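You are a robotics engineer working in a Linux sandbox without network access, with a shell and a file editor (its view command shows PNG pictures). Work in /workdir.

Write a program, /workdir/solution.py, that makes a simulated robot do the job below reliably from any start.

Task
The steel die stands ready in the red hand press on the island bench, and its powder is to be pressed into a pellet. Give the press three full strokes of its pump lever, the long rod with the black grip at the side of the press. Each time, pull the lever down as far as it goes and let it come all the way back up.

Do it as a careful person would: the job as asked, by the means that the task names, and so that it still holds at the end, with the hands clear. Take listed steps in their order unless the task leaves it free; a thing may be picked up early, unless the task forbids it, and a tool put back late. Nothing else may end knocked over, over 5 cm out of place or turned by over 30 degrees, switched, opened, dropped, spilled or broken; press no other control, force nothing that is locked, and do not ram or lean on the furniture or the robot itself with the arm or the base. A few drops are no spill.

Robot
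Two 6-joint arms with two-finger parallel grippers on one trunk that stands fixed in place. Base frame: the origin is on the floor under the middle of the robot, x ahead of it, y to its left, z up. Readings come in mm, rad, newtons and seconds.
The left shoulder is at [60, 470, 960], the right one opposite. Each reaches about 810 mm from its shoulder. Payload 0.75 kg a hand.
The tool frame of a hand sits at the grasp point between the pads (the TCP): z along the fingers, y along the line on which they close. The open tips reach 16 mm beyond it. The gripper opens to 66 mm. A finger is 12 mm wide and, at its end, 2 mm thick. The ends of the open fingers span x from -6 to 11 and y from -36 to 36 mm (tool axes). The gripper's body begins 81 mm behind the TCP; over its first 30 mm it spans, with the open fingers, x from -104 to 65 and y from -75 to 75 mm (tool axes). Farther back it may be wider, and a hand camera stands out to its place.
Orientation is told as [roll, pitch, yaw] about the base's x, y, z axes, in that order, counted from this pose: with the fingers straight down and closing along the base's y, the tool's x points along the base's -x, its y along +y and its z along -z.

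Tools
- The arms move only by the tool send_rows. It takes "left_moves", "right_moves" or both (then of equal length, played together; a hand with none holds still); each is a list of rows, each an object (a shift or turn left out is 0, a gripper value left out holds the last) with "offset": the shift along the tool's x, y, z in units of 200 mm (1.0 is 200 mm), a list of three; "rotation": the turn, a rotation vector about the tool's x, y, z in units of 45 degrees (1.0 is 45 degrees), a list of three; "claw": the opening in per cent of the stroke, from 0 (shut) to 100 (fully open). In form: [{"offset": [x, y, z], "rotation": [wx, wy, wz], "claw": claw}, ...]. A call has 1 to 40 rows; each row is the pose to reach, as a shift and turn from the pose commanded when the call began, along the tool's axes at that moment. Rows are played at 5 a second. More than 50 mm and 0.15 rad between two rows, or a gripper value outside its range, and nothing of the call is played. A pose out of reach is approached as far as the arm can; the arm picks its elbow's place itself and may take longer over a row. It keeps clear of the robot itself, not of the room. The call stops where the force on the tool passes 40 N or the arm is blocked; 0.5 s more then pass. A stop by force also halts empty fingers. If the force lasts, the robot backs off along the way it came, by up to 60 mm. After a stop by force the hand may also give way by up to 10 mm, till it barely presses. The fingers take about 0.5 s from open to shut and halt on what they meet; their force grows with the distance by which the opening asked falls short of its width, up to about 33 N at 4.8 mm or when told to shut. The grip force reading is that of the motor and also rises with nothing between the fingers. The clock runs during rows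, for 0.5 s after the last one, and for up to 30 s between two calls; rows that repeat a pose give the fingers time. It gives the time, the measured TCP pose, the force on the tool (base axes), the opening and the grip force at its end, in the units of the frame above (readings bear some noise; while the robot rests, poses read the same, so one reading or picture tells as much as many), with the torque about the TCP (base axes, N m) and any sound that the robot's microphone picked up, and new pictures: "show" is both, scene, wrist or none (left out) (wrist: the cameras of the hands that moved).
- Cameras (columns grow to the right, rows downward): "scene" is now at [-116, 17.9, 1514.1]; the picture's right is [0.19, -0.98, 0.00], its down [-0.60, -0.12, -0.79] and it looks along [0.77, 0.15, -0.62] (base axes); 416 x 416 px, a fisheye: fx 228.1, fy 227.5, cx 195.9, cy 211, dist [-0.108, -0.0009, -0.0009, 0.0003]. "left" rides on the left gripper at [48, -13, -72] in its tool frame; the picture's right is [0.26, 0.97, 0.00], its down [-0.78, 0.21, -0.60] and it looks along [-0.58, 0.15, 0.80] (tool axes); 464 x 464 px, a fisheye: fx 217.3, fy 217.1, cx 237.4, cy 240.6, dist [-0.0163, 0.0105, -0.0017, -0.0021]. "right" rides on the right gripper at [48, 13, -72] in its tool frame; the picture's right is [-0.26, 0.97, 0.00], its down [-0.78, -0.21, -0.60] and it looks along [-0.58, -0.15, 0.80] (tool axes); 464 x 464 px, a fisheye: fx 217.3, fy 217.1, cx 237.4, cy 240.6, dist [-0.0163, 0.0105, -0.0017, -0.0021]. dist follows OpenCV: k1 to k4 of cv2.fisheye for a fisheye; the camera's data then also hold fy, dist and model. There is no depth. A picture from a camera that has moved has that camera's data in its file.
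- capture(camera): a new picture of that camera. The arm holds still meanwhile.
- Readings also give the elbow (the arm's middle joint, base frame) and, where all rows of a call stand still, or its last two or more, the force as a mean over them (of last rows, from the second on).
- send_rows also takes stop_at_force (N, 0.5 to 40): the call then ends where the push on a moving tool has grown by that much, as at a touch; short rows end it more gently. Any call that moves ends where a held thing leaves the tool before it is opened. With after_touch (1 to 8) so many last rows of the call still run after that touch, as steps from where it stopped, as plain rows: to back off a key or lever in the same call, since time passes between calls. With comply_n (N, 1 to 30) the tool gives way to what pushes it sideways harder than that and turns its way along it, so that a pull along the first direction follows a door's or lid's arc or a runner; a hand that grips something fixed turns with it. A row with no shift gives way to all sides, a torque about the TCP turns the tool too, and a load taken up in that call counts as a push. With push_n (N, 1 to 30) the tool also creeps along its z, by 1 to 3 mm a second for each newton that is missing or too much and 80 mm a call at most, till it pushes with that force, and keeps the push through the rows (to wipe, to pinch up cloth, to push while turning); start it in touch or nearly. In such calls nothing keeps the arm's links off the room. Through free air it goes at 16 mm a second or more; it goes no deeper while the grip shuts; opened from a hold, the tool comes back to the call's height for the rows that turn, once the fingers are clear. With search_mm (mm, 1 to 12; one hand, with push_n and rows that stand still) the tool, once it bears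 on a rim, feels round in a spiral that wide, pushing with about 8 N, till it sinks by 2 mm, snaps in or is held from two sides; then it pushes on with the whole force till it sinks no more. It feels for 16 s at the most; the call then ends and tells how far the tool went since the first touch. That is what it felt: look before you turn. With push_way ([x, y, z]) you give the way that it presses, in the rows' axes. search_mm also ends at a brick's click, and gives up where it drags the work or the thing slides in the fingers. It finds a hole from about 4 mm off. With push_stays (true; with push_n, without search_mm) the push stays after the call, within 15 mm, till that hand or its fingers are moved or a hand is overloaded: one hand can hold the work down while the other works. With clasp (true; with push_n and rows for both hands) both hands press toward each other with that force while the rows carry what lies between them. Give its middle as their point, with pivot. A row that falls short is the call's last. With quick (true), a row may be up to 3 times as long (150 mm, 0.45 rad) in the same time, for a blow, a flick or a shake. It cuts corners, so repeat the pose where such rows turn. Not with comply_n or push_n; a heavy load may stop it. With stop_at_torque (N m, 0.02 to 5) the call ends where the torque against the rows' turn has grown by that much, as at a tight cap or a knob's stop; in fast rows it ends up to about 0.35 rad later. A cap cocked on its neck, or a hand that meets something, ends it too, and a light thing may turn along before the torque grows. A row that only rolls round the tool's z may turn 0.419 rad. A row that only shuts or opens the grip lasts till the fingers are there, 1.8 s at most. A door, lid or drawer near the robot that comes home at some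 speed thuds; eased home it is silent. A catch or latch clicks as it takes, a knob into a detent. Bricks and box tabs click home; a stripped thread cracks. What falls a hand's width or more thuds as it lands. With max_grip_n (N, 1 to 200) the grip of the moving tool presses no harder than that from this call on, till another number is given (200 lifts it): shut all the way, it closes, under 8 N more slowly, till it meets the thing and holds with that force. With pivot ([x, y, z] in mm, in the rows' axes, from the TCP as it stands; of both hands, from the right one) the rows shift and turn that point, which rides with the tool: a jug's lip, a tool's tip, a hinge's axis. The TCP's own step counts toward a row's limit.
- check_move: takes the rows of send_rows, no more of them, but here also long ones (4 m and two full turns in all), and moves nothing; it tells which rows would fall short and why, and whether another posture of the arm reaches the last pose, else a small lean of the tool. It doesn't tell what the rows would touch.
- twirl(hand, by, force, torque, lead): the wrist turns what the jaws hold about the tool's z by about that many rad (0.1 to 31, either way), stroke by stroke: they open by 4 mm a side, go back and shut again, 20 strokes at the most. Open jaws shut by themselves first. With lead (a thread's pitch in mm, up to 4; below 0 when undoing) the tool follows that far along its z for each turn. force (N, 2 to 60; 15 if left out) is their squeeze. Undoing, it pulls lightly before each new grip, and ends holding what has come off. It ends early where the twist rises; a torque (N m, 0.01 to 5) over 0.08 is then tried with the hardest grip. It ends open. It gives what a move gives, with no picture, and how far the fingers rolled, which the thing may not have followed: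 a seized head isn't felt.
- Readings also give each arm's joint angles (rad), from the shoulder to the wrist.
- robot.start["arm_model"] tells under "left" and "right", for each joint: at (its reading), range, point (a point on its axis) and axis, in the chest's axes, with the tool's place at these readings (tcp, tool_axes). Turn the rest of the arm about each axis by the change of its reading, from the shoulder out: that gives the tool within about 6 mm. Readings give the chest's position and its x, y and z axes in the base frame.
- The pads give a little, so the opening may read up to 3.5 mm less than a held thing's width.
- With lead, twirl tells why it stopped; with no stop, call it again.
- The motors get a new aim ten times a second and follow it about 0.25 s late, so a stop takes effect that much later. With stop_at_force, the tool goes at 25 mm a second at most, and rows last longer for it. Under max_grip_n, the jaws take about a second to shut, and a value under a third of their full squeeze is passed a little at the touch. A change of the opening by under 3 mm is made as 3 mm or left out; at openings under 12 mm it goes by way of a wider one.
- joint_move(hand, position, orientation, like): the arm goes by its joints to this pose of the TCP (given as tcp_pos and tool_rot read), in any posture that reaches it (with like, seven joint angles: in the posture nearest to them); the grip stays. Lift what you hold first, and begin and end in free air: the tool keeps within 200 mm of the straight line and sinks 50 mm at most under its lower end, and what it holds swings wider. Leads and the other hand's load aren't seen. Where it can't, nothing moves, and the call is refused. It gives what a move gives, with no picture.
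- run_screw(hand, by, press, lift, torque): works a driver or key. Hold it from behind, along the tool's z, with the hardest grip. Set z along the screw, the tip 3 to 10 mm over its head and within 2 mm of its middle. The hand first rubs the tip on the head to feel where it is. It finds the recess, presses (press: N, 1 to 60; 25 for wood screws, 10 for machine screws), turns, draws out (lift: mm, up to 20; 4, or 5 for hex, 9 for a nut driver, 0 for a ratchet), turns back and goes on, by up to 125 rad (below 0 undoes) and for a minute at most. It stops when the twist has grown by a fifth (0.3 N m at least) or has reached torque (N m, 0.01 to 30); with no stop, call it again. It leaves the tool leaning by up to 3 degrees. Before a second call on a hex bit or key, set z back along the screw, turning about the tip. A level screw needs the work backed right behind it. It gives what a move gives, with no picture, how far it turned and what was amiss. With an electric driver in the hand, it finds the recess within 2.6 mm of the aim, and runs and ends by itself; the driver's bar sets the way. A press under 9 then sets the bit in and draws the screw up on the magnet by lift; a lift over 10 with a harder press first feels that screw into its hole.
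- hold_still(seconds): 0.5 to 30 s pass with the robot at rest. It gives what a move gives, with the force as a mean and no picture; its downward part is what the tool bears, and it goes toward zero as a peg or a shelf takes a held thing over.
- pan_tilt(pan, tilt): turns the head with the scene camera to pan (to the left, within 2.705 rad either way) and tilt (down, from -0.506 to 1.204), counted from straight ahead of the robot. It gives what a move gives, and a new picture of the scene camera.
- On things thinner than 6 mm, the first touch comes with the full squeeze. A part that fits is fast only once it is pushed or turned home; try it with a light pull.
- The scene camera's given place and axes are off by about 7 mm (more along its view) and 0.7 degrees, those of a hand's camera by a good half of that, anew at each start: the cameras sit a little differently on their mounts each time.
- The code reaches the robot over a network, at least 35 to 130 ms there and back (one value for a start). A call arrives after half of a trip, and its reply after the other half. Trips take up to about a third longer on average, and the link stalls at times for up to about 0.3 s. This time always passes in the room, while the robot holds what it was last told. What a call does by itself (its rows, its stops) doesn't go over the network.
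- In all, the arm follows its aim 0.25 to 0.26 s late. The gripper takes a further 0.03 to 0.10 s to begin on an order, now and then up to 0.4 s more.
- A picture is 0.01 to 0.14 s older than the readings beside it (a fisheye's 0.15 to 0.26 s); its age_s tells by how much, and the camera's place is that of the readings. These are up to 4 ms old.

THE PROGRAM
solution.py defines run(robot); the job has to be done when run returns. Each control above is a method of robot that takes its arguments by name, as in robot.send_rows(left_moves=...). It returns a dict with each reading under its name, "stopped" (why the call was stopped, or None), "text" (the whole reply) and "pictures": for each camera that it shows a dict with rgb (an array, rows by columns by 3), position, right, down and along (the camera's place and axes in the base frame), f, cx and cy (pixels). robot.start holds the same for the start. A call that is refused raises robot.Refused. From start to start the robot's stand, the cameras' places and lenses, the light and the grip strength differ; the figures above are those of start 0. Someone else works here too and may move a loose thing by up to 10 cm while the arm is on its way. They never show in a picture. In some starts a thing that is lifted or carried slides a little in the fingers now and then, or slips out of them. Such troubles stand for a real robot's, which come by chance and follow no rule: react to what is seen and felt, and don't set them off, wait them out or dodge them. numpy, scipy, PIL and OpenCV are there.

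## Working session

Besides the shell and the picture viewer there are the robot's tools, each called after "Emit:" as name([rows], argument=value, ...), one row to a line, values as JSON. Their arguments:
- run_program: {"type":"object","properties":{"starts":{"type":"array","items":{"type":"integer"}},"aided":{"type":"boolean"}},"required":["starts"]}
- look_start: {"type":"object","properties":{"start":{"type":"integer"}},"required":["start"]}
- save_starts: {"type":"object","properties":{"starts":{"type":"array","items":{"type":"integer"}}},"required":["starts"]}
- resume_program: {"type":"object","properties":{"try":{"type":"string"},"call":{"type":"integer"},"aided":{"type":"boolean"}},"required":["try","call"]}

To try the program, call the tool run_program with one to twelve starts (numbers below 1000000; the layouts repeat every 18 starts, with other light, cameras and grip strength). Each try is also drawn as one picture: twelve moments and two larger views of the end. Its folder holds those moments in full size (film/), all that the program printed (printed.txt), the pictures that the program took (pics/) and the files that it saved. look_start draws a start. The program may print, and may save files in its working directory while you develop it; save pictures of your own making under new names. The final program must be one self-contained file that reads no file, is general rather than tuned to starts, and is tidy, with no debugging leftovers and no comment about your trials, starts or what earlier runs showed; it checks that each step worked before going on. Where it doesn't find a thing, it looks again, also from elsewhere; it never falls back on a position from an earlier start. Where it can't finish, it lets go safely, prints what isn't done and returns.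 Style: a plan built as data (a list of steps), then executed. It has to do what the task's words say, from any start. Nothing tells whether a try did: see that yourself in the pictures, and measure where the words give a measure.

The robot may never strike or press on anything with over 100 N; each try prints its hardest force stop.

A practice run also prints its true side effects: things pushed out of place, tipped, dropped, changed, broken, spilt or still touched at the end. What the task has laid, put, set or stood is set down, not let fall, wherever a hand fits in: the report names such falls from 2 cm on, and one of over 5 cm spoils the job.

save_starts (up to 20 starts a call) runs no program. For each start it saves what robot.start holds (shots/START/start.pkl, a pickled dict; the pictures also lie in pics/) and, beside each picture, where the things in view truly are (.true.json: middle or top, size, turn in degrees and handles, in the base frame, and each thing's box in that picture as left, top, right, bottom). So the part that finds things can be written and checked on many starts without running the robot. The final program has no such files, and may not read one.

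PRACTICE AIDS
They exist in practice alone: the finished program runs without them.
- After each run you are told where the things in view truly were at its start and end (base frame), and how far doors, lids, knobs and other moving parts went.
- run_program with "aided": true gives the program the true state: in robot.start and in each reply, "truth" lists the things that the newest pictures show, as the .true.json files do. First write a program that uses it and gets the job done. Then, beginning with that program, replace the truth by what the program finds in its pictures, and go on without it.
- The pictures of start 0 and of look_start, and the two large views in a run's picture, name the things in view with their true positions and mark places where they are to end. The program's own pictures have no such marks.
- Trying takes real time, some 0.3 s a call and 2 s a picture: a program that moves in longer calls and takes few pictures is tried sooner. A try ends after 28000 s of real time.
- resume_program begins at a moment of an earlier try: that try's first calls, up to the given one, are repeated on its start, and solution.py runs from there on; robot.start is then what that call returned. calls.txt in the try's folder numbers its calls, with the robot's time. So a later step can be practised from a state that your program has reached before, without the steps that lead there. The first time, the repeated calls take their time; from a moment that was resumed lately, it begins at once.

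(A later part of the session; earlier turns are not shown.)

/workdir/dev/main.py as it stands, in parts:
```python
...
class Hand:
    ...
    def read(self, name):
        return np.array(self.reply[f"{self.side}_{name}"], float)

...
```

Emit:
run_program(starts=[200,108,2], aided=true)

```text
start 200: the program ran to its end; ended at 256 s after 220 calls; force stops 1, the hardest at 48 N; side effects: none; picture: runs/015_start200/film.png
truly, at the start (base frame, mm): pellet press pump handle middle [619.0, 20.0, 1182.0], turned to -0.0 degrees (shut 0.0, open 30.0); polished weld mount middle [460.0, 440.0, 909.0], turned -90.0 degrees; powder vial middle [460.0, -580.0, 930.0], turned -90.0 degrees; ball mill time dial middle [550.0, -450.0, 984.0], turned to -0.0 degrees (shut 0.0, open 100.0); micro spatula middle [460.0, -424.0, 901.0], turned -84.0 degrees; ball mill start button middle [558.0, -512.0, 986.0], slid to -0.0 (shut 0.0, open 3.0); hardness tester start button middle [560.0, 535.0, 978.0], slid to -0.0 (shut 0.0, open 3.0); hardness tester power switch middle [557.0, 708.0, 979.0], turned to -7.0 degrees (shut -7.0, open 7.0); indenter middle [670.0, 620.0, 1198.0], slid to 0.0 (shut 0.0, open 62.0); mill hood middle [712.0, -340.0, 1103.0], turned to -0.0 degrees (shut 0.0, open 80.0)
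truly, at the end (base frame, mm): pellet press pump handle middle [619.0, 20.0, 1182.0], turned to -0.0 degrees (shut 0.0, open 30.0); polished weld mount middle [460.0, 440.0, 909.0], turned -90.0 degrees; powder vial middle [460.0, -580.0, 930.0], turned -90.0 degrees; ball mill time dial middle [550.0, -450.0, 984.0], turned to -0.0 degrees (shut 0.0, open 100.0); micro spatula middle [460.0, -424.0, 901.0], turned -84.0 degrees; ball mill start button middle [558.0, -512.0, 986.0], slid to -0.0 (shut 0.0, open 3.0); ball mill power switch middle [556.0, -240.0, 987.0], turned to -7.0 degrees (shut -7.0, open 7.0); mill hood middle [712.0, -340.0, 1103.0], turned to -0.0 degrees (shut 0.0, open 80.0)
truly, parts that move: pellet press pump handle turns from 0 (shut) to 30 (open) degrees: -0 at the start, -0 to 30 on the way, -0 at the end; ball mill time dial turns from 0 (shut) to 100 (open) degrees: -0 at the start, -0 to -0 on the way, -0 at the end; ball mill start button slides from 0 (shut) to 3 (open) mm: -0 at the start, -0 to -0 on the way, -0 at the end; hardness tester start button slides from 0 (shut) to 3 (open) mm: -0 at the start, -0 to -0 on the way, -0 at the end; hardness tester power switch turns from -7 (shut) to 7 (open) degrees: -7 at the start, -7 to -7 on the way, -7 at the end; indenter slides from 0 (shut) to 62 (open) mm: 0 at the start, 0 to 0 on the way, 0 at the end; mill hood turns from 0 (shut) to 80 (open) degrees: -0 at the start, -0 to -0 on the way, -0 at the end; pellet press ram slides from 0 (shut) to 12 (open) mm: -0 at the start, -0 to 6.1 on the way, 6.1 at the end
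Injected slip
Trying to pull stroke 1 down to the stop: the grip slipped out of the fingers
Injected slip
Trying to let stroke 1 come all the way up: the grip slipped out of the fingers
The lever has had 3 full strokes and is up again.
SUM dn 15.0/16.6 lvl 0 end 24 maxF 26 stops 0
SUM dn 28.0/30.0 lvl 26 end 38 maxF 38 stops 0 | up 17.8/19.7 lvl 8 end 6 maxF 33 stops 0 | seen 0.1/-0.0
SUM dn 28.4/30.0 lvl 27 end 37 maxF 39 stops 1 | up 1.1/1.5 lvl 6 end -10 maxF 30 stops 0 | seen -0.4/-0.0
SUM dn 28.3/30.0 lvl 25 end 37 maxF 39 stops 0 | up 1.2/1.5 lvl 7 end -8 maxF 30 stops 0 | seen -0.1/-0.0
SUM creeps 6:16 3:1 3:1 2:1 9:12 7:13 4:1 3:1 2:2 9:13 7:13 3:1 3:1 2:2 7:12 10:13
SUM air max 26 shares [83, 35, 100, 100, 100, 100, 100, 100, 100, 99, 100, 100, 100, 99, 99, 100, 99, 100, 98, 100, 100]

start 108: the program ran to its end; ended at 182 s after 149 calls; force stops 2, the hardest at 46 N; side effects: none; picture: runs/015_start108/film.png
truly, at the start (base frame, mm): pellet press pump handle middle [519.0, 70.0, 1182.0], turned to -0.0 degrees (shut 0.0, open 30.0); ball mill start button middle [458.0, -462.0, 986.0], slid to -0.0 (shut 0.0, open 3.0); ball mill time dial middle [450.0, -400.0, 984.0], turned to -0.0 degrees (shut 0.0, open 100.0); powder vial middle [360.0, -530.0, 930.0], turned -90.0 degrees; polished weld mount middle [360.0, 490.0, 909.0], turned -90.0 degrees; hardness tester start button middle [460.0, 585.0, 978.0], slid to -0.0 (shut 0.0, open 3.0); micro spatula middle [360.0, -374.0, 901.0], turned -84.0 degrees; indenter middle [570.0, 670.0, 1198.0], slid to 0.0 (shut 0.0, open 62.0); mill hood middle [612.0, -290.0, 1103.0], turned to -0.0 degrees (shut 0.0, open 80.0); ball mill power switch middle [456.0, -190.0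, 987.0], turned to -7.0 degrees (shut -7.0, open 7.0); hardness tester power switch middle [457.0, 758.0, 979.0], turned to -7.0 degrees (shut -7.0, open 7.0); hardness tester load dial middle [640.0, 585.0, 1290.0], turned to -0.0 degrees (shut 0.0, open 120.0); stirring rod middle [340.0, 150.0, 903.0], turned -88.0 degrees; pellet die middle [600.0, 210.0, 1056.0], turned 90.0 degrees; pellet press ram middle [600.0, 210.0, 1016.0], slid to -0.0 (shut 0.0, open 12.0); pellet press release valve middle [456.0, 138.0, 945.0], turned to -0.0 degrees (shut 0.0, open 90.0)
truly, at the end (base frame, mm): pellet press pump handle middle [519.0, 70.0, 1182.0], turned to -0.0 degrees (shut 0.0, open 30.0); ball mill start button middle [458.0, -462.0, 986.0], slid to -0.0 (shut 0.0, open 3.0); ball mill time dial middle [450.0, -400.0, 984.0], turned to -0.0 degrees (shut 0.0, open 100.0); powder vial middle [360.0, -530.0, 930.0], turned -90.0 degrees; polished weld mount middle [360.0, 490.0, 909.0], turned -90.0 degrees; micro spatula middle [360.0, -374.0, 901.0], turned -84.0 degrees; mill hood middle [612.0, -290.0, 1103.0], turned to -0.0 degrees (shut 0.0, open 80.0); ball mill power switch middle [456.0, -190.0, 987.0], turned to -7.0 degrees (shut -7.0, open 7.0); hardness tester power switch middle [457.0, 758.0, 979.0], turned to -7.0 degrees (shut -7.0, open 7.0); hardness tester load dial middle [640.0, 585.0, 1290.0], turned to -0.0 degrees (shut 0.0, open 120.0); stirring rod middle [340.0, 150.0, 903.0], turned -88.0 degrees; pellet die middle [600.0, 210.0, 1062.0], turned 90.0 degrees; pellet press ram middle [600.0, 210.0, 1022.0], slid to 6.1 (shut 0.0, open 12.0); pellet press release valve middle [456.0, 138.0, 945.0], turned to -0.0 degrees (shut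 0.0, open 90.0); balance pan middle [597.0, -770.0, 993.0], turned -90.0 degrees
truly, parts that move: pellet press pump handle turns from 0 (shut) to 30 (open) degrees: -0 at the start, -0 to 30 on the way, -0 at the end; ball mill start button slides from 0 (shut) to 3 (open) mm: -0 at the start, -0 to -0 on the way, -0 at the end; ball mill time dial turns from 0 (shut) to 100 (open) degrees: -0 at the start, -0 to -0 on the way, -0 at the end; hardness tester start button slides from 0 (shut) to 3 (open) mm: -0 at the start, -0 to -0 on the way, -0 at the end; indenter slides from 0 (shut) to 62 (open) mm: 0 at the start, 0 to 0 on the way, 0 at the end; mill hood turns from 0 (shut) to 80 (open) degrees: -0 at the start, -0 to -0 on the way, -0 at the end; ball mill power switch turns from -7 (shut) to 7 (open) degrees: -7 at the start, -7 to -7 on the way, -7 at the end; hardness tester power switch turns from -7 (shut) to 7 (open) degrees: -7 at the start, -7 to -7 on the way, -7 at the end
The lever has had 3 full strokes and is up again.
SUM dn 29.1/30.0 lvl 23 end 8 maxF 36 stops 2 | up 0.9/0.8 lvl 4 end 0 maxF 8 stops 0 | seen 0.3/-0.0
SUM dn 29.0/30.0 lvl 24 end 38 maxF 39 stops 0 | up 0.7/0.8 lvl 7 end -5 maxF 25 stops 0 | seen -0.0/-0.0
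SUM dn 28.2/30.0 lvl 23 end 38 maxF 39 stops 0 | up 1.2/1.8 lvl 5 end -4 maxF 23 stops 0 | seen -0.0/-0.0
SUM creeps 7:17 3:1 3:0 3:1 4:6 9:7
SUM air max 17 shares [81, 24, 100, 100, 100, 100, 91, 98, 99, 98, 97]

start 2: the program ran to its end; ended at 171 s after 128 calls; force stops 0; side effects: none; picture: runs/015_start2/film.png
truly, at the start (base frame, mm): pellet press pump handle middle [619.0, 20.0, 1182.0], turned to -0.0 degrees (shut 0.0, open 30.0); polished weld mount middle [460.0, 440.0, 909.0], turned -90.0 degrees; powder vial middle [460.0, -580.0, 930.0], turned -90.0 degrees; ball mill time dial middle [550.0, -450.0, 984.0], turned to -0.0 degrees (shut 0.0, open 100.0); micro spatula middle [460.0, -424.0, 901.0], turned -84.0 degrees; ball mill start button middle [558.0, -512.0, 986.0], slid to -0.0 (shut 0.0, open 3.0); hardness tester start button middle [560.0, 535.0, 978.0], slid to -0.0 (shut 0.0, open 3.0); hardness tester power switch middle [557.0, 708.0, 979.0], turned to -7.0 degrees (shut -7.0, open 7.0); indenter middle [670.0, 620.0, 1198.0], slid to 0.0 (shut 0.0, open 62.0); mill hood middle [712.0, -340.0, 1103.0], turned to -0.0 degrees (shut 0.0, open 80.0)
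truly, at the end (base frame, mm): pellet press pump handle middle [619.0, 20.0, 1182.0], turned to -0.0 degrees (shut 0.0, open 30.0); polished weld mount middle [460.0, 440.0, 909.0], turned -90.0 degrees; powder vial middle [460.0, -580.0, 930.0], turned -90.0 degrees; ball mill time dial middle [550.0, -450.0, 984.0], turned to -0.0 degrees (shut 0.0, open 100.0); micro spatula middle [460.0, -424.0, 901.0], turned -84.0 degrees; ball mill start button middle [558.0, -512.0, 986.0], slid to -0.0 (shut 0.0, open 3.0); ball mill power switch middle [556.0, -240.0, 987.0], turned to -7.0 degrees (shut -7.0, open 7.0); indenter middle [670.0, 620.0, 1198.0], slid to 0.0 (shut 0.0, open 62.0); mill hood middle [712.0, -340.0, 1103.0], turned to -0.0 degrees (shut 0.0, open 80.0)
truly, parts that move: pellet press pump handle turns from 0 (shut) to 30 (open) degrees: -0 at the start, -0 to 30 on the way, -0 at the end; ball mill time dial turns from 0 (shut) to 100 (open) degrees: -0 at the start, -0 to -0 on the way, -0 at the end; ball mill start button slides from 0 (shut) to 3 (open) mm: -0 at the start, -0 to -0 on the way, -0 at the end; hardness tester start button slides from 0 (shut) to 3 (open) mm: -0 at the start, -0 to -0 on the way, -0 at the end; hardness tester power switch turns from -7 (shut) to 7 (open) degrees: -7 at the start, -7 to -7 on the way, -7 at the end; indenter slides from 0 (shut) to 62 (open) mm: 0 at the start, 0 to 0 on the way, 0 at the end; mill hood turns from 0 (shut) to 80 (open) degrees: -0 at the start, -0 to -0 on the way, -0 at the end; pellet press release valve turns from 0 (shut) to 90 (open) degrees: -0 at the start, -0 to -0 on the way, -0 at the end
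The lever has had 3 full strokes and is up again.
SUM dn 27.8/30.0 lvl 16 end 28 maxF 31 stops 0 | up 0.9/1.2 lvl -1 end -10 maxF 27 stops 0 | seen -0.0/-0.0
SUM dn 27.8/30.0 lvl 16 end 28 maxF 30 stops 0 | up 1.0/1.3 lvl -2 end -12 maxF 26 stops 0 | seen -0.1/-0.0
SUM dn 27.8/30.0 lvl 17 end 30 maxF 35 stops 0 | up 1.0/1.4 lvl -1 end -10 maxF 28 stops 0 | seen -0.0/-0.0
SUM creeps 5:3 3:0 3:1 2:2 9:6
SUM air max 23 shares [83, 29, 100, 100, 100, 100, 100, 100, 100, 99]
```

```bash
cd /workdir && wc -l dev/main.py && cat dev/main.py | sed -n 1,420p
```

```text
590 dev/main.py
"""Give the pump lever of the red hand press three full strokes.

The head camera finds the press and the hand camera finds the lever's grip. The hand
takes the grip from the side, with one finger on top of it, and swings the lever along
its arc until it feels the end stop. It then eases the lever up, lets go and looks
whether the lever is all the way up. Lengths are in mm, forces in N.
"""
import itertools
from collections import namedtuple

import cv2
import numpy as np
from scipy.ndimage import gaussian_filter, map_coordinates
from scipy.optimize import least_squares
from scipy.spatial import ConvexHull
from scipy.spatial.transform import Rotation

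STROKES = 3
ATTEMPTS = 4  # at each step of the plan
UP = np.array([0.0, 0.0, 1.0])

# The press's shape, from the lever's hinge: x to its back, y to its left, z up.
RED_BOXES = [((-196, -17, -118), (34, 252, -37)), ((-115, 29, 174), (-39, 250, 216))]
RAISED_LEVER = np.array([-0.727, 0.0, 0.687])
GRIP_REACH, GRIP_LENGTH, GRIP_RADIUS = 296.0, 90.0, 11.0
SHORTEST_STROKE, LONGEST_STROKE = 23.0, 35.0  # degrees, as the arm reads them

# Where to look from: (pan, tilt) of the head, and shifts of the hand along its own axes.
HEAD_VIEWS = [(0.0, 0.5), (0.5, 0.6), (-0.5, 0.6), (1.2, 0.5), (-1.2, 0.5)]
HAND_VIEWS = [(0, 0, 0), (0, 0, -40), (0, 35, -20), (0, -35, -20), (-35, 0, -20), (35, 0, -20)]

# How to take the grip: (heading, rise) of the fingers in degrees, best first.
APPROACHES = list(itertools.product((58, 50, 66, 42), (3, 10, -6)))
STAND_OFF, STATIONS = 150.0, (90.0, 55.0, 25.0)  # where the hand looks, short of its hold
HOLD_OUT, HOLD_DEPTH = 12.0, 12.0  # beyond the grip's middle; behind the TCP
HOLD_TOLERANCE, LEAN_TOLERANCE = np.array([10.0, 9.0, 7.0]), 0.15  # along the tool's axes; rad
CREEP_STEP = 12.0

# How to swing the lever.
FINE_STEP, COARSE_STEP, STEP_PER_ROW = 0.7, 3.0, 1.0  # degrees
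STOP_PUSH = 8.0  # on top of what moving it takes
RELEASE_ANGLE, RAISED_TOLERANCE = 1.0, 3.0  # degrees

TOOL_DOWN = np.diag([-1.0, 1.0, -1.0])
JOINT_STIFFNESS = np.array([250.0, 250.0, np.inf, 250.0, 100.0, 100.0, 100.0]) * 1000  # N mm / rad
ELBOW, WRIST_BEND = 3, 5

# Joint angles that hold the left hand level and close to the body, pointing inward.
TUCKED_POSTURES = np.array([[0.62, -0.62, 0, 2.30, -1.45, -0.55, 0.70],
                            [0.72, -0.67, 0, 2.22, -1.50, -0.35, 0.75],
                            [0.55, -0.50, 0, 2.30, -1.60, -0.60, 0.85]])
MIRROR = {"left": np.ones(7), "right": np.array([-1, 1, 1, 1, -1, 1, -1])}

Pose = namedtuple("Pose", "place axes")
Fit = namedtuple("Fit", "place axes share")
Step = namedtuple("Step", "what action remedy")


class Trouble(Exception):
    """A step did not work."""


# ---------------------------------------------------------------- geometry

def unit(vectors):
    vectors = np.asarray(vectors, float)
    return vectors / np.linalg.norm(vectors, axis=-1, keepdims=True)


def turn(vector):
    return Rotation.from_rotvec(vector).as_matrix()


def turn_between(axes, to_axes):
    return Rotation.from_matrix(to_axes @ axes.T).as_rotvec()


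def swung(pose, hinge, vector):
    return Pose(hinge + turn(vector) @ (pose.place - hinge), turn(vector) @ pose.axes)


def frame(z, toward_x):
    """Axes with the given z, and x as near to `toward_x` as it can be."""
    y = unit(np.cross(z, toward_x))
    return np.c_[np.cross(y, z), y, z]


# ---------------------------------------------------------------- seeing

def camera_axes(picture):
    return np.array([picture["right"], picture["down"], picture["along"]], float)


def lens(picture, angle):
    return 1 + sum(k * angle ** (2 * i + 2) for i, k in enumerate(picture["dist"]))


def project(picture, points):
    seen = (np.atleast_2d(points) - picture["position"]) @ camera_axes(picture).T
    side = np.maximum(np.hypot(seen[:, 0], seen[:, 1]), 1e-9)
    angle = np.arctan2(side, seen[:, 2])
    flat = seen[:, :2] * (angle * lens(picture, angle) / side)[:, None]
    return flat * [picture["f"], picture["fy"]] + [picture["cx"], picture["cy"]]


def sight(picture, pixel):
    flat = (np.asarray(pixel, float) - [picture["cx"], picture["cy"]]) / [picture["f"], picture["fy"]]
    angle = side = max(np.hypot(*flat), 1e-9)
    for _ in range(20):
        angle = min(side / lens(picture, angle), 1.7)
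    return unit(np.r_[flat * np.sin(angle) / side, np.cos(angle)] @ camera_axes(picture))


def redness(picture):
    rgb = gaussian_filter(picture["rgb"].astype(float), (0.6, 0.6, 0))
    total = rgb.sum(2)
    lit = rgb[total >= np.percentile(total, 60)] + 1
    cast = np.median(lit / lit.mean(1, keepdims=True), axis=0)
    red, green, blue = np.moveaxis(rgb / cast, 2, 0)
    return (red - green - np.abs(green - blue)) / (total + 30)


def darkness(picture):
    return -gaussian_filter(picture["rgb"].astype(float).mean(2), 0.6)


def outline(picture, solids, pose, gap=2.0):
    """Points along the outlines of convex solids, their pixels and outward normals."""
    parts = []
    for solid in solids:
        corners = pose.place + solid @ pose.axes.T
        rays = unit(corners - picture["position"])
        rays = rays @ frame(unit(rays.mean(0)), picture["right"])
        hull = ConvexHull(rays[:, :2] / rays[:, 2:]).vertices
        ring = corners[np.r_[hull, hull[0]]]
        run = np.r_[0, np.cumsum(np.linalg.norm(np.diff(project(picture, ring), axis=0), axis=1))]
        at = np.arange(0, run[-1] - 0.1, gap)
        points, beside = (np.column_stack([np.interp(at + d, run, axis) for axis in ring.T]) for d in (0, 0.1))
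        pixels = project(picture, points)
        normals = unit(project(picture, beside) - pixels) @ [[0, -1], [1, 0]]
        normals *= np.sign(((pixels - pixels.mean(0)) * normals).sum(1))[:, None]
        parts.append((points, pixels, normals))
    return [np.vstack(part) for part in zip(*parts)]


def best_shift(field, pixels, normals, span, contrast):
    """The shift in the picture that gives an outline the most contrast, and its score."""
    padded = np.pad(field, span, mode="edge")
    last = np.array(field.shape[::-1]) - 1

    def around(pixel):
        x, y = np.clip(np.rint(pixel), 0, last).astype(int)
        return padded[y:y + 2 * span + 1, x:x + 2 * span + 1]

    score = sum(np.clip((around(p - 3 * n) - around(p + 3 * n)) / contrast, -1, 1) for p, n in zip(pixels, normals))
    row, column = np.unravel_index(np.argmax(score), score.shape)
    return np.array([column, row]) - span, score[row, column] / len(pixels)


def nearest_edges(field, pixels, normals, span, contrast):
    """How far along each normal the field drops, and whether it clearly does."""
    steps = np.arange(-span - 1, span + 1.01, 0.25)
    lines = pixels[:, None] + steps[None, :, None] * normals[:, None]
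    values = map_coordinates(field, [lines[..., 1], lines[..., 0]], order=1, mode="nearest")
    drop, steps = values[:, :-8] - values[:, 8:], steps[4:-4]
    peak = np.argmax(drop * np.exp(-0.5 * (steps / span) ** 2), axis=1)
    height = drop[np.arange(len(peak)), peak]
    weight = np.maximum(drop - 0.6 * height[:, None], 0) * (np.abs(steps - steps[peak][:, None]) <= 1.5)
    return (weight * steps).sum(1) / np.maximum(weight.sum(1), 1e-9), height > contrast / 4


def fit_shape(picture, field, contrast, solids, guesses, span, leeway):
    """Fit solids that stand out in `field`; the fit's share is how much of their outline shows.

    Each guess may shift by `span` pixels; the best one may then turn by about `leeway` rad.
    """
    trials = [(guess, *best_shift(field, *outline(picture, solids, guess, 4.0)[1:], span, contrast))
              for guess in guesses]
    guess, shift, _ = max(trials, key=lambda trial: trial[2])
    way = sight(picture, project(picture, guess.place)[0] + shift)
    pose = Pose(picture["position"] + way * np.linalg.norm(guess.place - picture["position"]), guess.axes)
    for reach in (7, 5, 4, 3, 2, 2):
        points, pixels, normals = outline(picture, solids, pose)
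        offsets, found = nearest_edges(field, pixels, normals, reach, contrast)
        if found.sum() < 12:
            return Fit(*pose, 0.0)

        def misfit(change):
            moved = pose.place + change[:3] + (points - pose.place) @ turn(change[3:]).T
            gaps = (((project(picture, moved) - pixels) * normals).sum(1) - offsets)[found]
            return np.r_[np.sign(gaps) * np.sqrt(np.log1p((3 * gaps / reach) ** 2)),
                         turn_between(guess.axes, turn(change[3:]) @ pose.axes) / leeway,
                         change[:3] / 50]

        change = least_squares(misfit, np.zeros(6), x_scale=[1, 1, 1, 0.01, 0.01, 0.01], max_nfev=15).x
        pose = Pose(pose.place + change[:3], turn(change[3:]) @ pose.axes)
    offsets, found = nearest_edges(field, *outline(picture, solids, pose)[1:], 2, contrast)
    return Fit(*pose, float(np.mean(found & (np.abs(offsets) < 1.2))))


def find_press(picture):
    """The press's pose, placed at the lever's hinge, or None."""
    field = redness(picture)
    solids = [np.array(list(itertools.product(*zip(*box))), float) for box in RED_BOXES]
    _, _, stats, middles = cv2.connectedComponentsWithStats((field > 0.08).astype(np.uint8))
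    blobs = sorted(zip(stats[1:, cv2.CC_STAT_AREA], middles[1:]), key=lambda blob: -blob[0])
    fits = []
    for middle in [middle for area, middle in blobs[:3] if area > 200]:
        way = sight(picture, middle)
        guesses = [Pose(picture["position"] + way * distance - axes @ solids[0].mean(0), axes)
                   for distance in np.geomspace(650, 1350, 12)
                   for axes in (turn(yaw * UP) for yaw in np.radians([-30, -15, 0, 15, 30]))]
        fits.append(fit_shape(picture, field, 0.12, solids, guesses, 12, np.array([0.003, 0.003, 0.3])))
    best = max(fits, key=lambda fit: fit.share, default=None)
    return Pose(best.place, best.axes) if best and best.share > 0.62 else None


def find_grip(picture, expected, doubt):
    """The pose of the black grip (z along the lever) within about `doubt` of `expected`, or None."""
    angles = np.linspace(0, 2 * np.pi, 48, endpoint=False)
    rim = GRIP_RADIUS * np.c_[np.cos(angles), np.sin(angles), np.zeros(48)]
    solid = np.vstack([rim + UP * GRIP_LENGTH / 2, rim - UP * GRIP_LENGTH / 2])
    distance = np.linalg.norm(expected.place - picture["position"])
    way = (expected.place - picture["position"]) / distance
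    guesses = [Pose(expected.place + way * deeper, turn(way * roll) @ expected.axes)
               for deeper in np.linspace(-1, 1, 7) * min(doubt, distance / 3) for roll in (-0.12, 0, 0.12)]
    span = int(picture["f"] * np.arctan(doubt / distance))
    fit = fit_shape(picture, darkness(picture), 40.0, [solid], guesses, span, 0.08)
    near = np.linalg.norm(fit.place - expected.place) < 1.6 * doubt
    aligned = fit.axes[:, 2] @ expected.axes[:, 2] > np.cos(np.radians(18))
    return Pose(fit.place, fit.axes) if fit.share > 0.7 and near and aligned else None


# ---------------------------------------------------------------- moving

class Hand:
    """One arm: its latest readings, its kinematics and its moves."""

    def __init__(self, robot, side):
        self.robot, self.side, self.reply = robot, side, robot.start
        self.model = {name: np.array(value) for name, value in robot.start["arm_model"][side].items()}
        self.chest = Pose(np.array(robot.start["chest position"]), np.array(robot.start["chest axes"]).T)
        self.rest_posture = self.read("joint angles")
        self.tucked_postures = TUCKED_POSTURES * MIRROR[side]
        self.opening = 100

    def read(self, name):
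        return np.array(self.reply[f"{self.side}_{name}"], float)

    @property
    def pose(self):
        return Pose(self.read("tcp_pos"), Rotation.from_euler("xyz", self.read("tool_rot")).as_matrix() @ TOOL_DOWN)

    @property
    def holds_grip(self):
        return self.opening == 0 and abs(self.read("grip_width") - 2 * GRIP_RADIUS) < 6

    def forward(self, joints):
        """The tool's pose at these joint angles, and its Jacobian (shift over turn)."""
        origin, axes = self.chest
        points, ways = [], []
        for point, axis, angle in zip(self.model["point"], self.model["axis"], joints - self.model["at"]):
            points.append(origin + axes @ point)
            ways.append(axes @ axis)
            axes = axes @ turn(axis * angle)
            origin = points[-1] - axes @ point
        pose = Pose(origin + axes @ self.model["tcp"], axes @ self.model["tool_axes"].T)
        return pose, np.c_[np.cross(ways, pose.place - np.array(points)), ways].T

    def solve(self, goal, joints):
        """Joint angles near `joints` that reach `goal`, or None."""
        weights = np.repeat([1.0, 200.0], 3)
        for _ in range(60):
            pose, jacobian = self.forward(joints)
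            error = weights * np.r_[goal.place - pose.place, turn_between(pose.axes, goal.axes)]
            if np.linalg.norm(error) < 1:
                return joints
            jacobian = weights[:, None] * jacobian
            step = jacobian.T @ np.linalg.solve(jacobian @ jacobian.T + 100 * np.eye(6), error)
            joints = np.clip(joints + step * min(1, 0.4 / np.abs(step).max()), *self.model["range"].T)
        return None

    def can_follow(self, poses):
        """Whether the poses lie in reach with a bent elbow and a bent wrist."""
        joints = self.tucked_postures[0]
        for pose in poses:
            joints = self.solve(pose, joints)
            if joints is None or joints[ELBOW] < 0.75 or joints[WRIST_BEND] > -0.25:
                return False
        return True

    def yielding(self, force):
        """About how far the soft joints give under this force on the tool."""
        jacobian = self.forward(self.read("joint angles"))[1][:3]
        return jacobian @ (jacobian.T @ force / JOINT_STIFFNESS)

    def follow(self, poses):
        """Shift and turn the command as these poses differ from the measured one."""
        place, axes = self.pose
        rows = [{"offset": (axes.T @ (pose.place - place) / 200).tolist(),
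                 "rotation": (axes.T @ turn_between(axes, pose.axes) / (np.pi / 4)).tolist(),
                 "claw": self.opening} for pose in poses]
        self.reply = self.robot.send_rows(**{f"{self.side}_moves": rows})

    def miss(self, goal):
        """The shift that is left to `goal`, along its axes, and the angle."""
        place, axes = self.pose
        return goal.axes.T @ (goal.place - place), np.linalg.norm(turn_between(axes, goal.axes))

    def go(self, goal, per_row=20):
        place, axes = self.pose
        shift, spin = goal.place - place, turn_between(axes, goal.axes)
        count = int(max(np.linalg.norm(shift), 250 * np.linalg.norm(spin)) / per_row) + 1
        parts = np.linspace(0, 1, min(count, 40) + 1)[1:]
        self.follow([Pose(place + shift * part, turn(spin * part) @ axes) for part in parts])

    def creep(self, goal):
        """Go to `goal` along its z axis, in slow steps that undo what joint friction leads astray."""
        for _ in range(30):
            shift, lean = self.miss(goal)
            if np.abs(shift).max() < 4 and lean < LEAN_TOLERANCE / 2:
                return
            step = np.clip(shift, -CREEP_STEP, CREEP_STEP)
            if np.hypot(shift[0], shift[1]) > 8:
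                step[2] = 0
            self.go(Pose(self.pose.place + goal.axes @ step, goal.axes), per_row=5)

    def take_posture(self, postures):
        """Go by the joints to the first of these postures that the arm finds a way to."""
        for joints in postures:
            goal = self.forward(joints)[0]
            angles = Rotation.from_matrix(goal.axes @ TOOL_DOWN).as_euler("xyz")
            try:
                self.reply = self.robot.joint_move(hand=self.side, position=goal.place.tolist(),
                                                   orientation=angles.tolist(), like=joints.tolist())
            except self.robot.Refused:
                continue
            if np.abs(self.read("joint angles") - joints).max() < 0.3:
                return
        raise Trouble("the arm did not get into its posture")

    def set_fingers(self, opening):
        self.opening = opening
        for _ in range(3):
            self.follow([self.pose] * 3)
            if not self.reply["stopped"]:
                return

    def look(self):
        return self.robot.capture(camera=self.side)["pictures"][self.side]


def backed(pose, distance):
    return Pose(pose.place - distance * pose.axes[:, 2], pose.axes)


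def holding_pose(grip, way):
    """The tool's pose on the grip with the fingers along `way` and the camera toward the hinge."""
    along = grip.axes[:, 2]
    return Pose(grip.place + HOLD_OUT * along + HOLD_DEPTH * way, frame(way, -along))


# ---------------------------------------------------------------- the job

class Job:
    """What is known about the press, and the actions of the plan."""

    def __init__(self, robot):
        self.robot = robot
        self.hands = [Hand(robot, "left"), Hand(robot, "right")]
        self.hand = self.hands[0]
        self.unused_picture = robot.start["pictures"]["scene"]
        self.press = None  # its pose, from the head camera
        self.way = None  # the direction of the fingers
        self.post = None  # where the hand stands to look at the grip
        self.grip = None  # its pose, as last seen
        self.raised = None  # the same, seen from between the fingers before the first stroke
        self.hinge = self.spoke = None  # of the held lever, in the arm's readings
        self.at_rest, self.at_lever = True, False

    @property
    def down_axis(self):
        return -self.press.axes[:, 1]

    @property
    def lever(self):
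        return self.press.axes @ RAISED_LEVER

    def head_pictures(self):
        picture, self.unused_picture = self.unused_picture, None
        if picture:
            yield picture
        for pan, tilt in HEAD_VIEWS:
            yield self.robot.pan_tilt(pan=pan, tilt=tilt)["pictures"]["scene"]

    def locate_press(self):
        press = next(filter(None, map(find_press, self.head_pictures())), None)
        if press is None:
            raise Trouble("the red press is not to be seen")
        self.press = press
        self.grip = Pose(press.place + GRIP_REACH * self.lever, frame(self.lever, UP))

    def choose_hand(self):
        for hand, (heading, rise) in itertools.product(self.hands, APPROACHES):
            inward = -heading if hand.side == "left" else heading
            way = self.press.axes @ Rotation.from_euler("yz", [-rise, inward], degrees=True).apply([1, 0, 0])
            hold = holding_pose(self.grip, way)
            arc = [swung(hold, self.press.place, self.down_axis * angle) for angle in np.radians(range(0, 36, 4))]
            post = backed(hold, STAND_OFF)
            if hand.can_follow([post] + arc):
                self.hand, self.way, self.post = hand, way, post
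                return
        raise Trouble("no hand reaches the lever's whole stroke")

    def turn_hand_inward(self):
        self.at_rest = False
        self.hand.take_posture(self.hand.tucked_postures)

    def see_grip(self, *doubts):
        picture = self.hand.look()
```

```bash
cd /workdir && cat dev/main.py | sed -n 421,900p
```

```text
        grip = next(filter(None, (find_grip(picture, self.grip, doubt) for doubt in doubts)), None)
        self.grip = grip or self.grip
        return grip is not None

    def face_grip(self):
        """Bring the open hand before the grip and find the grip with its camera."""
        for shift in HAND_VIEWS:
            self.hand.go(Pose(self.post.place + self.post.axes @ shift, self.post.axes))
            if self.see_grip(60, 100):
                return
        raise Trouble("the lever's black grip is not to be seen")

    def follow_grip(self):
        if not (self.see_grip(25, 40) or self.see_grip(40, 60)):
            raise Trouble("the hand lost sight of the grip")

    def seen_angle(self):
        """Degrees by which the grip was last seen below its raised place."""
        return np.degrees((self.grip.place - self.raised.place) @ np.cross(self.down_axis, self.lever) / GRIP_REACH)

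    def take_grip(self):
        """Close in by sight until the grip lies between the fingers, and shut them."""
        self.at_lever = True
        for _ in range(10):
            hold = holding_pose(self.grip, self.way)
            shift, lean = self.hand.miss(hold)
            if np.all(np.abs(shift) < HOLD_TOLERANCE) and lean < LEAN_TOLERANCE:
                break
            if shift[2] < 45 and abs(shift[1]) > 30:
                raise Trouble("the grip is not between the fingers")
            self.hand.creep(backed(hold, next((gap for gap in STATIONS if gap < shift[2] - 15), 0)))
            self.follow_grip()
        else:
            raise Trouble("the fingers did not get round the grip")
        self.raised = self.raised or self.grip
        sunk = turn(self.down_axis * np.radians(self.seen_angle()))
        spoke = GRIP_REACH * sunk @ self.lever + self.hand.pose.place - self.grip.place
        self.hand.set_fingers(0)
        self.hinge, self.spoke = self.hand.pose.place - spoke, sunk.T @ spoke
        if not self.hand.holds_grip:
            raise Trouble("the fingers did not shut on the grip")

    def angle(self):
        """Degrees by which the held lever is down."""
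        axis, spoke = self.down_axis, self.hand.pose.place - self.hinge
        return np.degrees(np.arctan2(np.cross(self.spoke, spoke) @ axis,
                                     self.spoke @ spoke - (self.spoke @ axis) * (spoke @ axis)))

    def downward(self):
        return unit(np.cross(self.down_axis, self.hand.pose.place - self.hinge))

    def swing(self, degrees):
        """Move along the lever's arc, giving way to any force across it."""
        force, pose = self.hand.read("force"), self.hand.pose
        give = 0.7 * self.hand.yielding(force - (force @ self.downward()) * self.downward())
        give *= 6 / max(np.linalg.norm(give), 6)
        count = int(np.ceil(abs(degrees) / STEP_PER_ROW)) + 1
        self.hand.follow([swung(Pose(pose.place + give * min(1, 2 * part), pose.axes), self.hinge,
                                self.down_axis * np.radians(degrees * part))
                          for part in np.arange(1, count + 1) / count])

    def pull_down(self):
        """Swing the lever down until a harder push moves it no farther."""
        farthest, step = self.angle(), FINE_STEP
        moving_pushes, stalls, overloads = [], 0, 0
        for _ in range(90):
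            self.swing(step)
            if not self.hand.holds_grip:
                if farthest >= SHORTEST_STROKE and stalls:
                    return  # it was the end stop that tore the grip from the fingers
                raise Trouble("the grip slipped out of the fingers")
            push = -self.hand.read("force") @ self.downward()
            overloaded = bool(self.hand.reply["stopped"])
            if self.angle() - farthest < 0.35 * step:
                stalls, overloads = stalls + 1, overloads + overloaded
            else:
                stalls, overloads = 0, int(overloaded)
                if not overloaded:
                    moving_pushes.append(push)
            farthest = max(farthest, self.angle())
            harder = moving_pushes and push > np.median(moving_pushes[-3:]) + STOP_PUSH
            if farthest >= SHORTEST_STROKE and stalls >= 2 and (harder or overloads >= 2):
                return
            if farthest > LONGEST_STROKE:
                return  # the lever lies on its stop and the fingers slide on the grip
            if overloads >= 4:
                break
            easy = not stalls and not overloads and np.linalg.norm(self.hand.read("force")) < 30
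            step = np.clip(SHORTEST_STROKE - farthest, FINE_STEP, COARSE_STEP) if easy else FINE_STEP
        raise Trouble(f"the lever goes only {farthest:.0f} degrees down")

    def ease_up(self):
        """Go up with the held lever till its spring has only the last bit left to do."""
        for _ in range(30):
            if not self.hand.holds_grip or self.angle() < RELEASE_ANGLE + 0.3:
                return
            before = self.angle()
            step = np.clip(before - RAISED_TOLERANCE, min(1.0, before - RELEASE_ANGLE), COARSE_STEP)
            self.swing(-step)
            if before < 2 * RAISED_TOLERANCE and before - self.angle() < 0.35 * step:
                return

    def let_go(self):
        self.hand.set_fingers(100)
        if self.hand.read("grip_width") < 55:
            raise Trouble("the fingers did not open")

    def let_up(self):
        """Ease the lever up, let go of it and see that it is all the way up."""
        self.ease_up()
        if not self.hand.holds_grip:
            raise Trouble("the grip slipped out of the fingers")
        self.let_go()
        self.follow_grip()
        if self.seen_angle() > RAISED_TOLERANCE:
            raise Trouble("the lever did not come all the way up")

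    def back_off(self):
        if self.at_lever:
            self.ease_up()
            self.let_go()
            goal = backed(self.hand.pose, STATIONS[0])
            self.hand.creep(goal)
            if np.linalg.norm(self.hand.miss(goal)[0]) > 25:
                raise Trouble("the hand did not come off the lever")
            self.at_lever = False

    def go_to_rest(self):
        if not self.at_rest:
            self.hand.go(self.hand.forward(self.hand.tucked_postures[0])[0])
            self.hand.take_posture([self.hand.rest_posture])
            self.at_rest = True


def make_plan():
    """The steps in their order. A step that fails is tried again after its remedy."""
    start_over = [Job.go_to_rest, Job.locate_press, Job.choose_hand, Job.turn_hand_inward]
    come_again = [Job.back_off, Job.face_grip]
    take_again = come_again + [Job.take_grip]
    plan = [Step("find the press", Job.locate_press, []),
            Step("choose a hand", Job.choose_hand, [Job.locate_press]),
            Step("turn the hand toward the lever", Job.turn_hand_inward, []),
            Step("find the lever's grip", Job.face_grip, start_over)]
    for stroke in range(1, STROKES + 1):
        plan += [Step(f"take the grip for stroke {stroke}", Job.take_grip, come_again),
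                 Step(f"pull stroke {stroke} down to the stop", Job.pull_down, take_again),
                 Step(f"let stroke {stroke} come all the way up", Job.let_up, take_again)]
    return plan + [Step("take the hand off the lever", Job.back_off, []),
                   Step("bring the arm to rest", Job.go_to_rest, [])]


def succeeds(job, what, actions):
    try:
        for action in actions:
            action(job)
    except (Trouble, job.robot.Refused) as trouble:
        print(f"Trying to {what}: {trouble}")
        return False
    return True


def run(robot):
    job, plan = Job(robot), make_plan()
    for index, step in enumerate(plan):
        attempts = [[step.action]] + [step.remedy + [step.action]] * (ATTEMPTS - 1)
        if not any(succeeds(job, step.what, actions) for actions in attempts):
            succeeds(job, "let go safely", [Job.back_off, Job.go_to_rest])
            print("Not done:", "; ".join(left.what for left in plan[index:]))
            return
    print(f"The lever has had {STROKES} full strokes and is up again.")
```

```bash
cd /workdir && cp dev/main.py dev/main_v3.py && cp dev/main.py solution.py && python3 -m pyflakes solution.py 2>/dev/null; python3 -c "import ast;ast.parse(open('solution.py').read())" && for c in $(grep -oE '\b[A-Z][A-Z_]{2,}\b' solution.py | sort -u); do n=$(grep -cE "\b$c\b" solution.py); [ $n -lt 2 ] && echo "once: $c"; done; grep -n "truth\|open(" solution.py; python3 -c "print([(s,s%18) for s in range(5004,5016)])"
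```

```text
once: CC_STAT_AREA
once: TCP
[(5004, 0), (5005, 1), (5006, 2), (5007, 3), (5008, 4), (5009, 5), (5010, 6), (5011, 7), (5012, 8), (5013, 9), (5014, 10), (5015, 11)]
```

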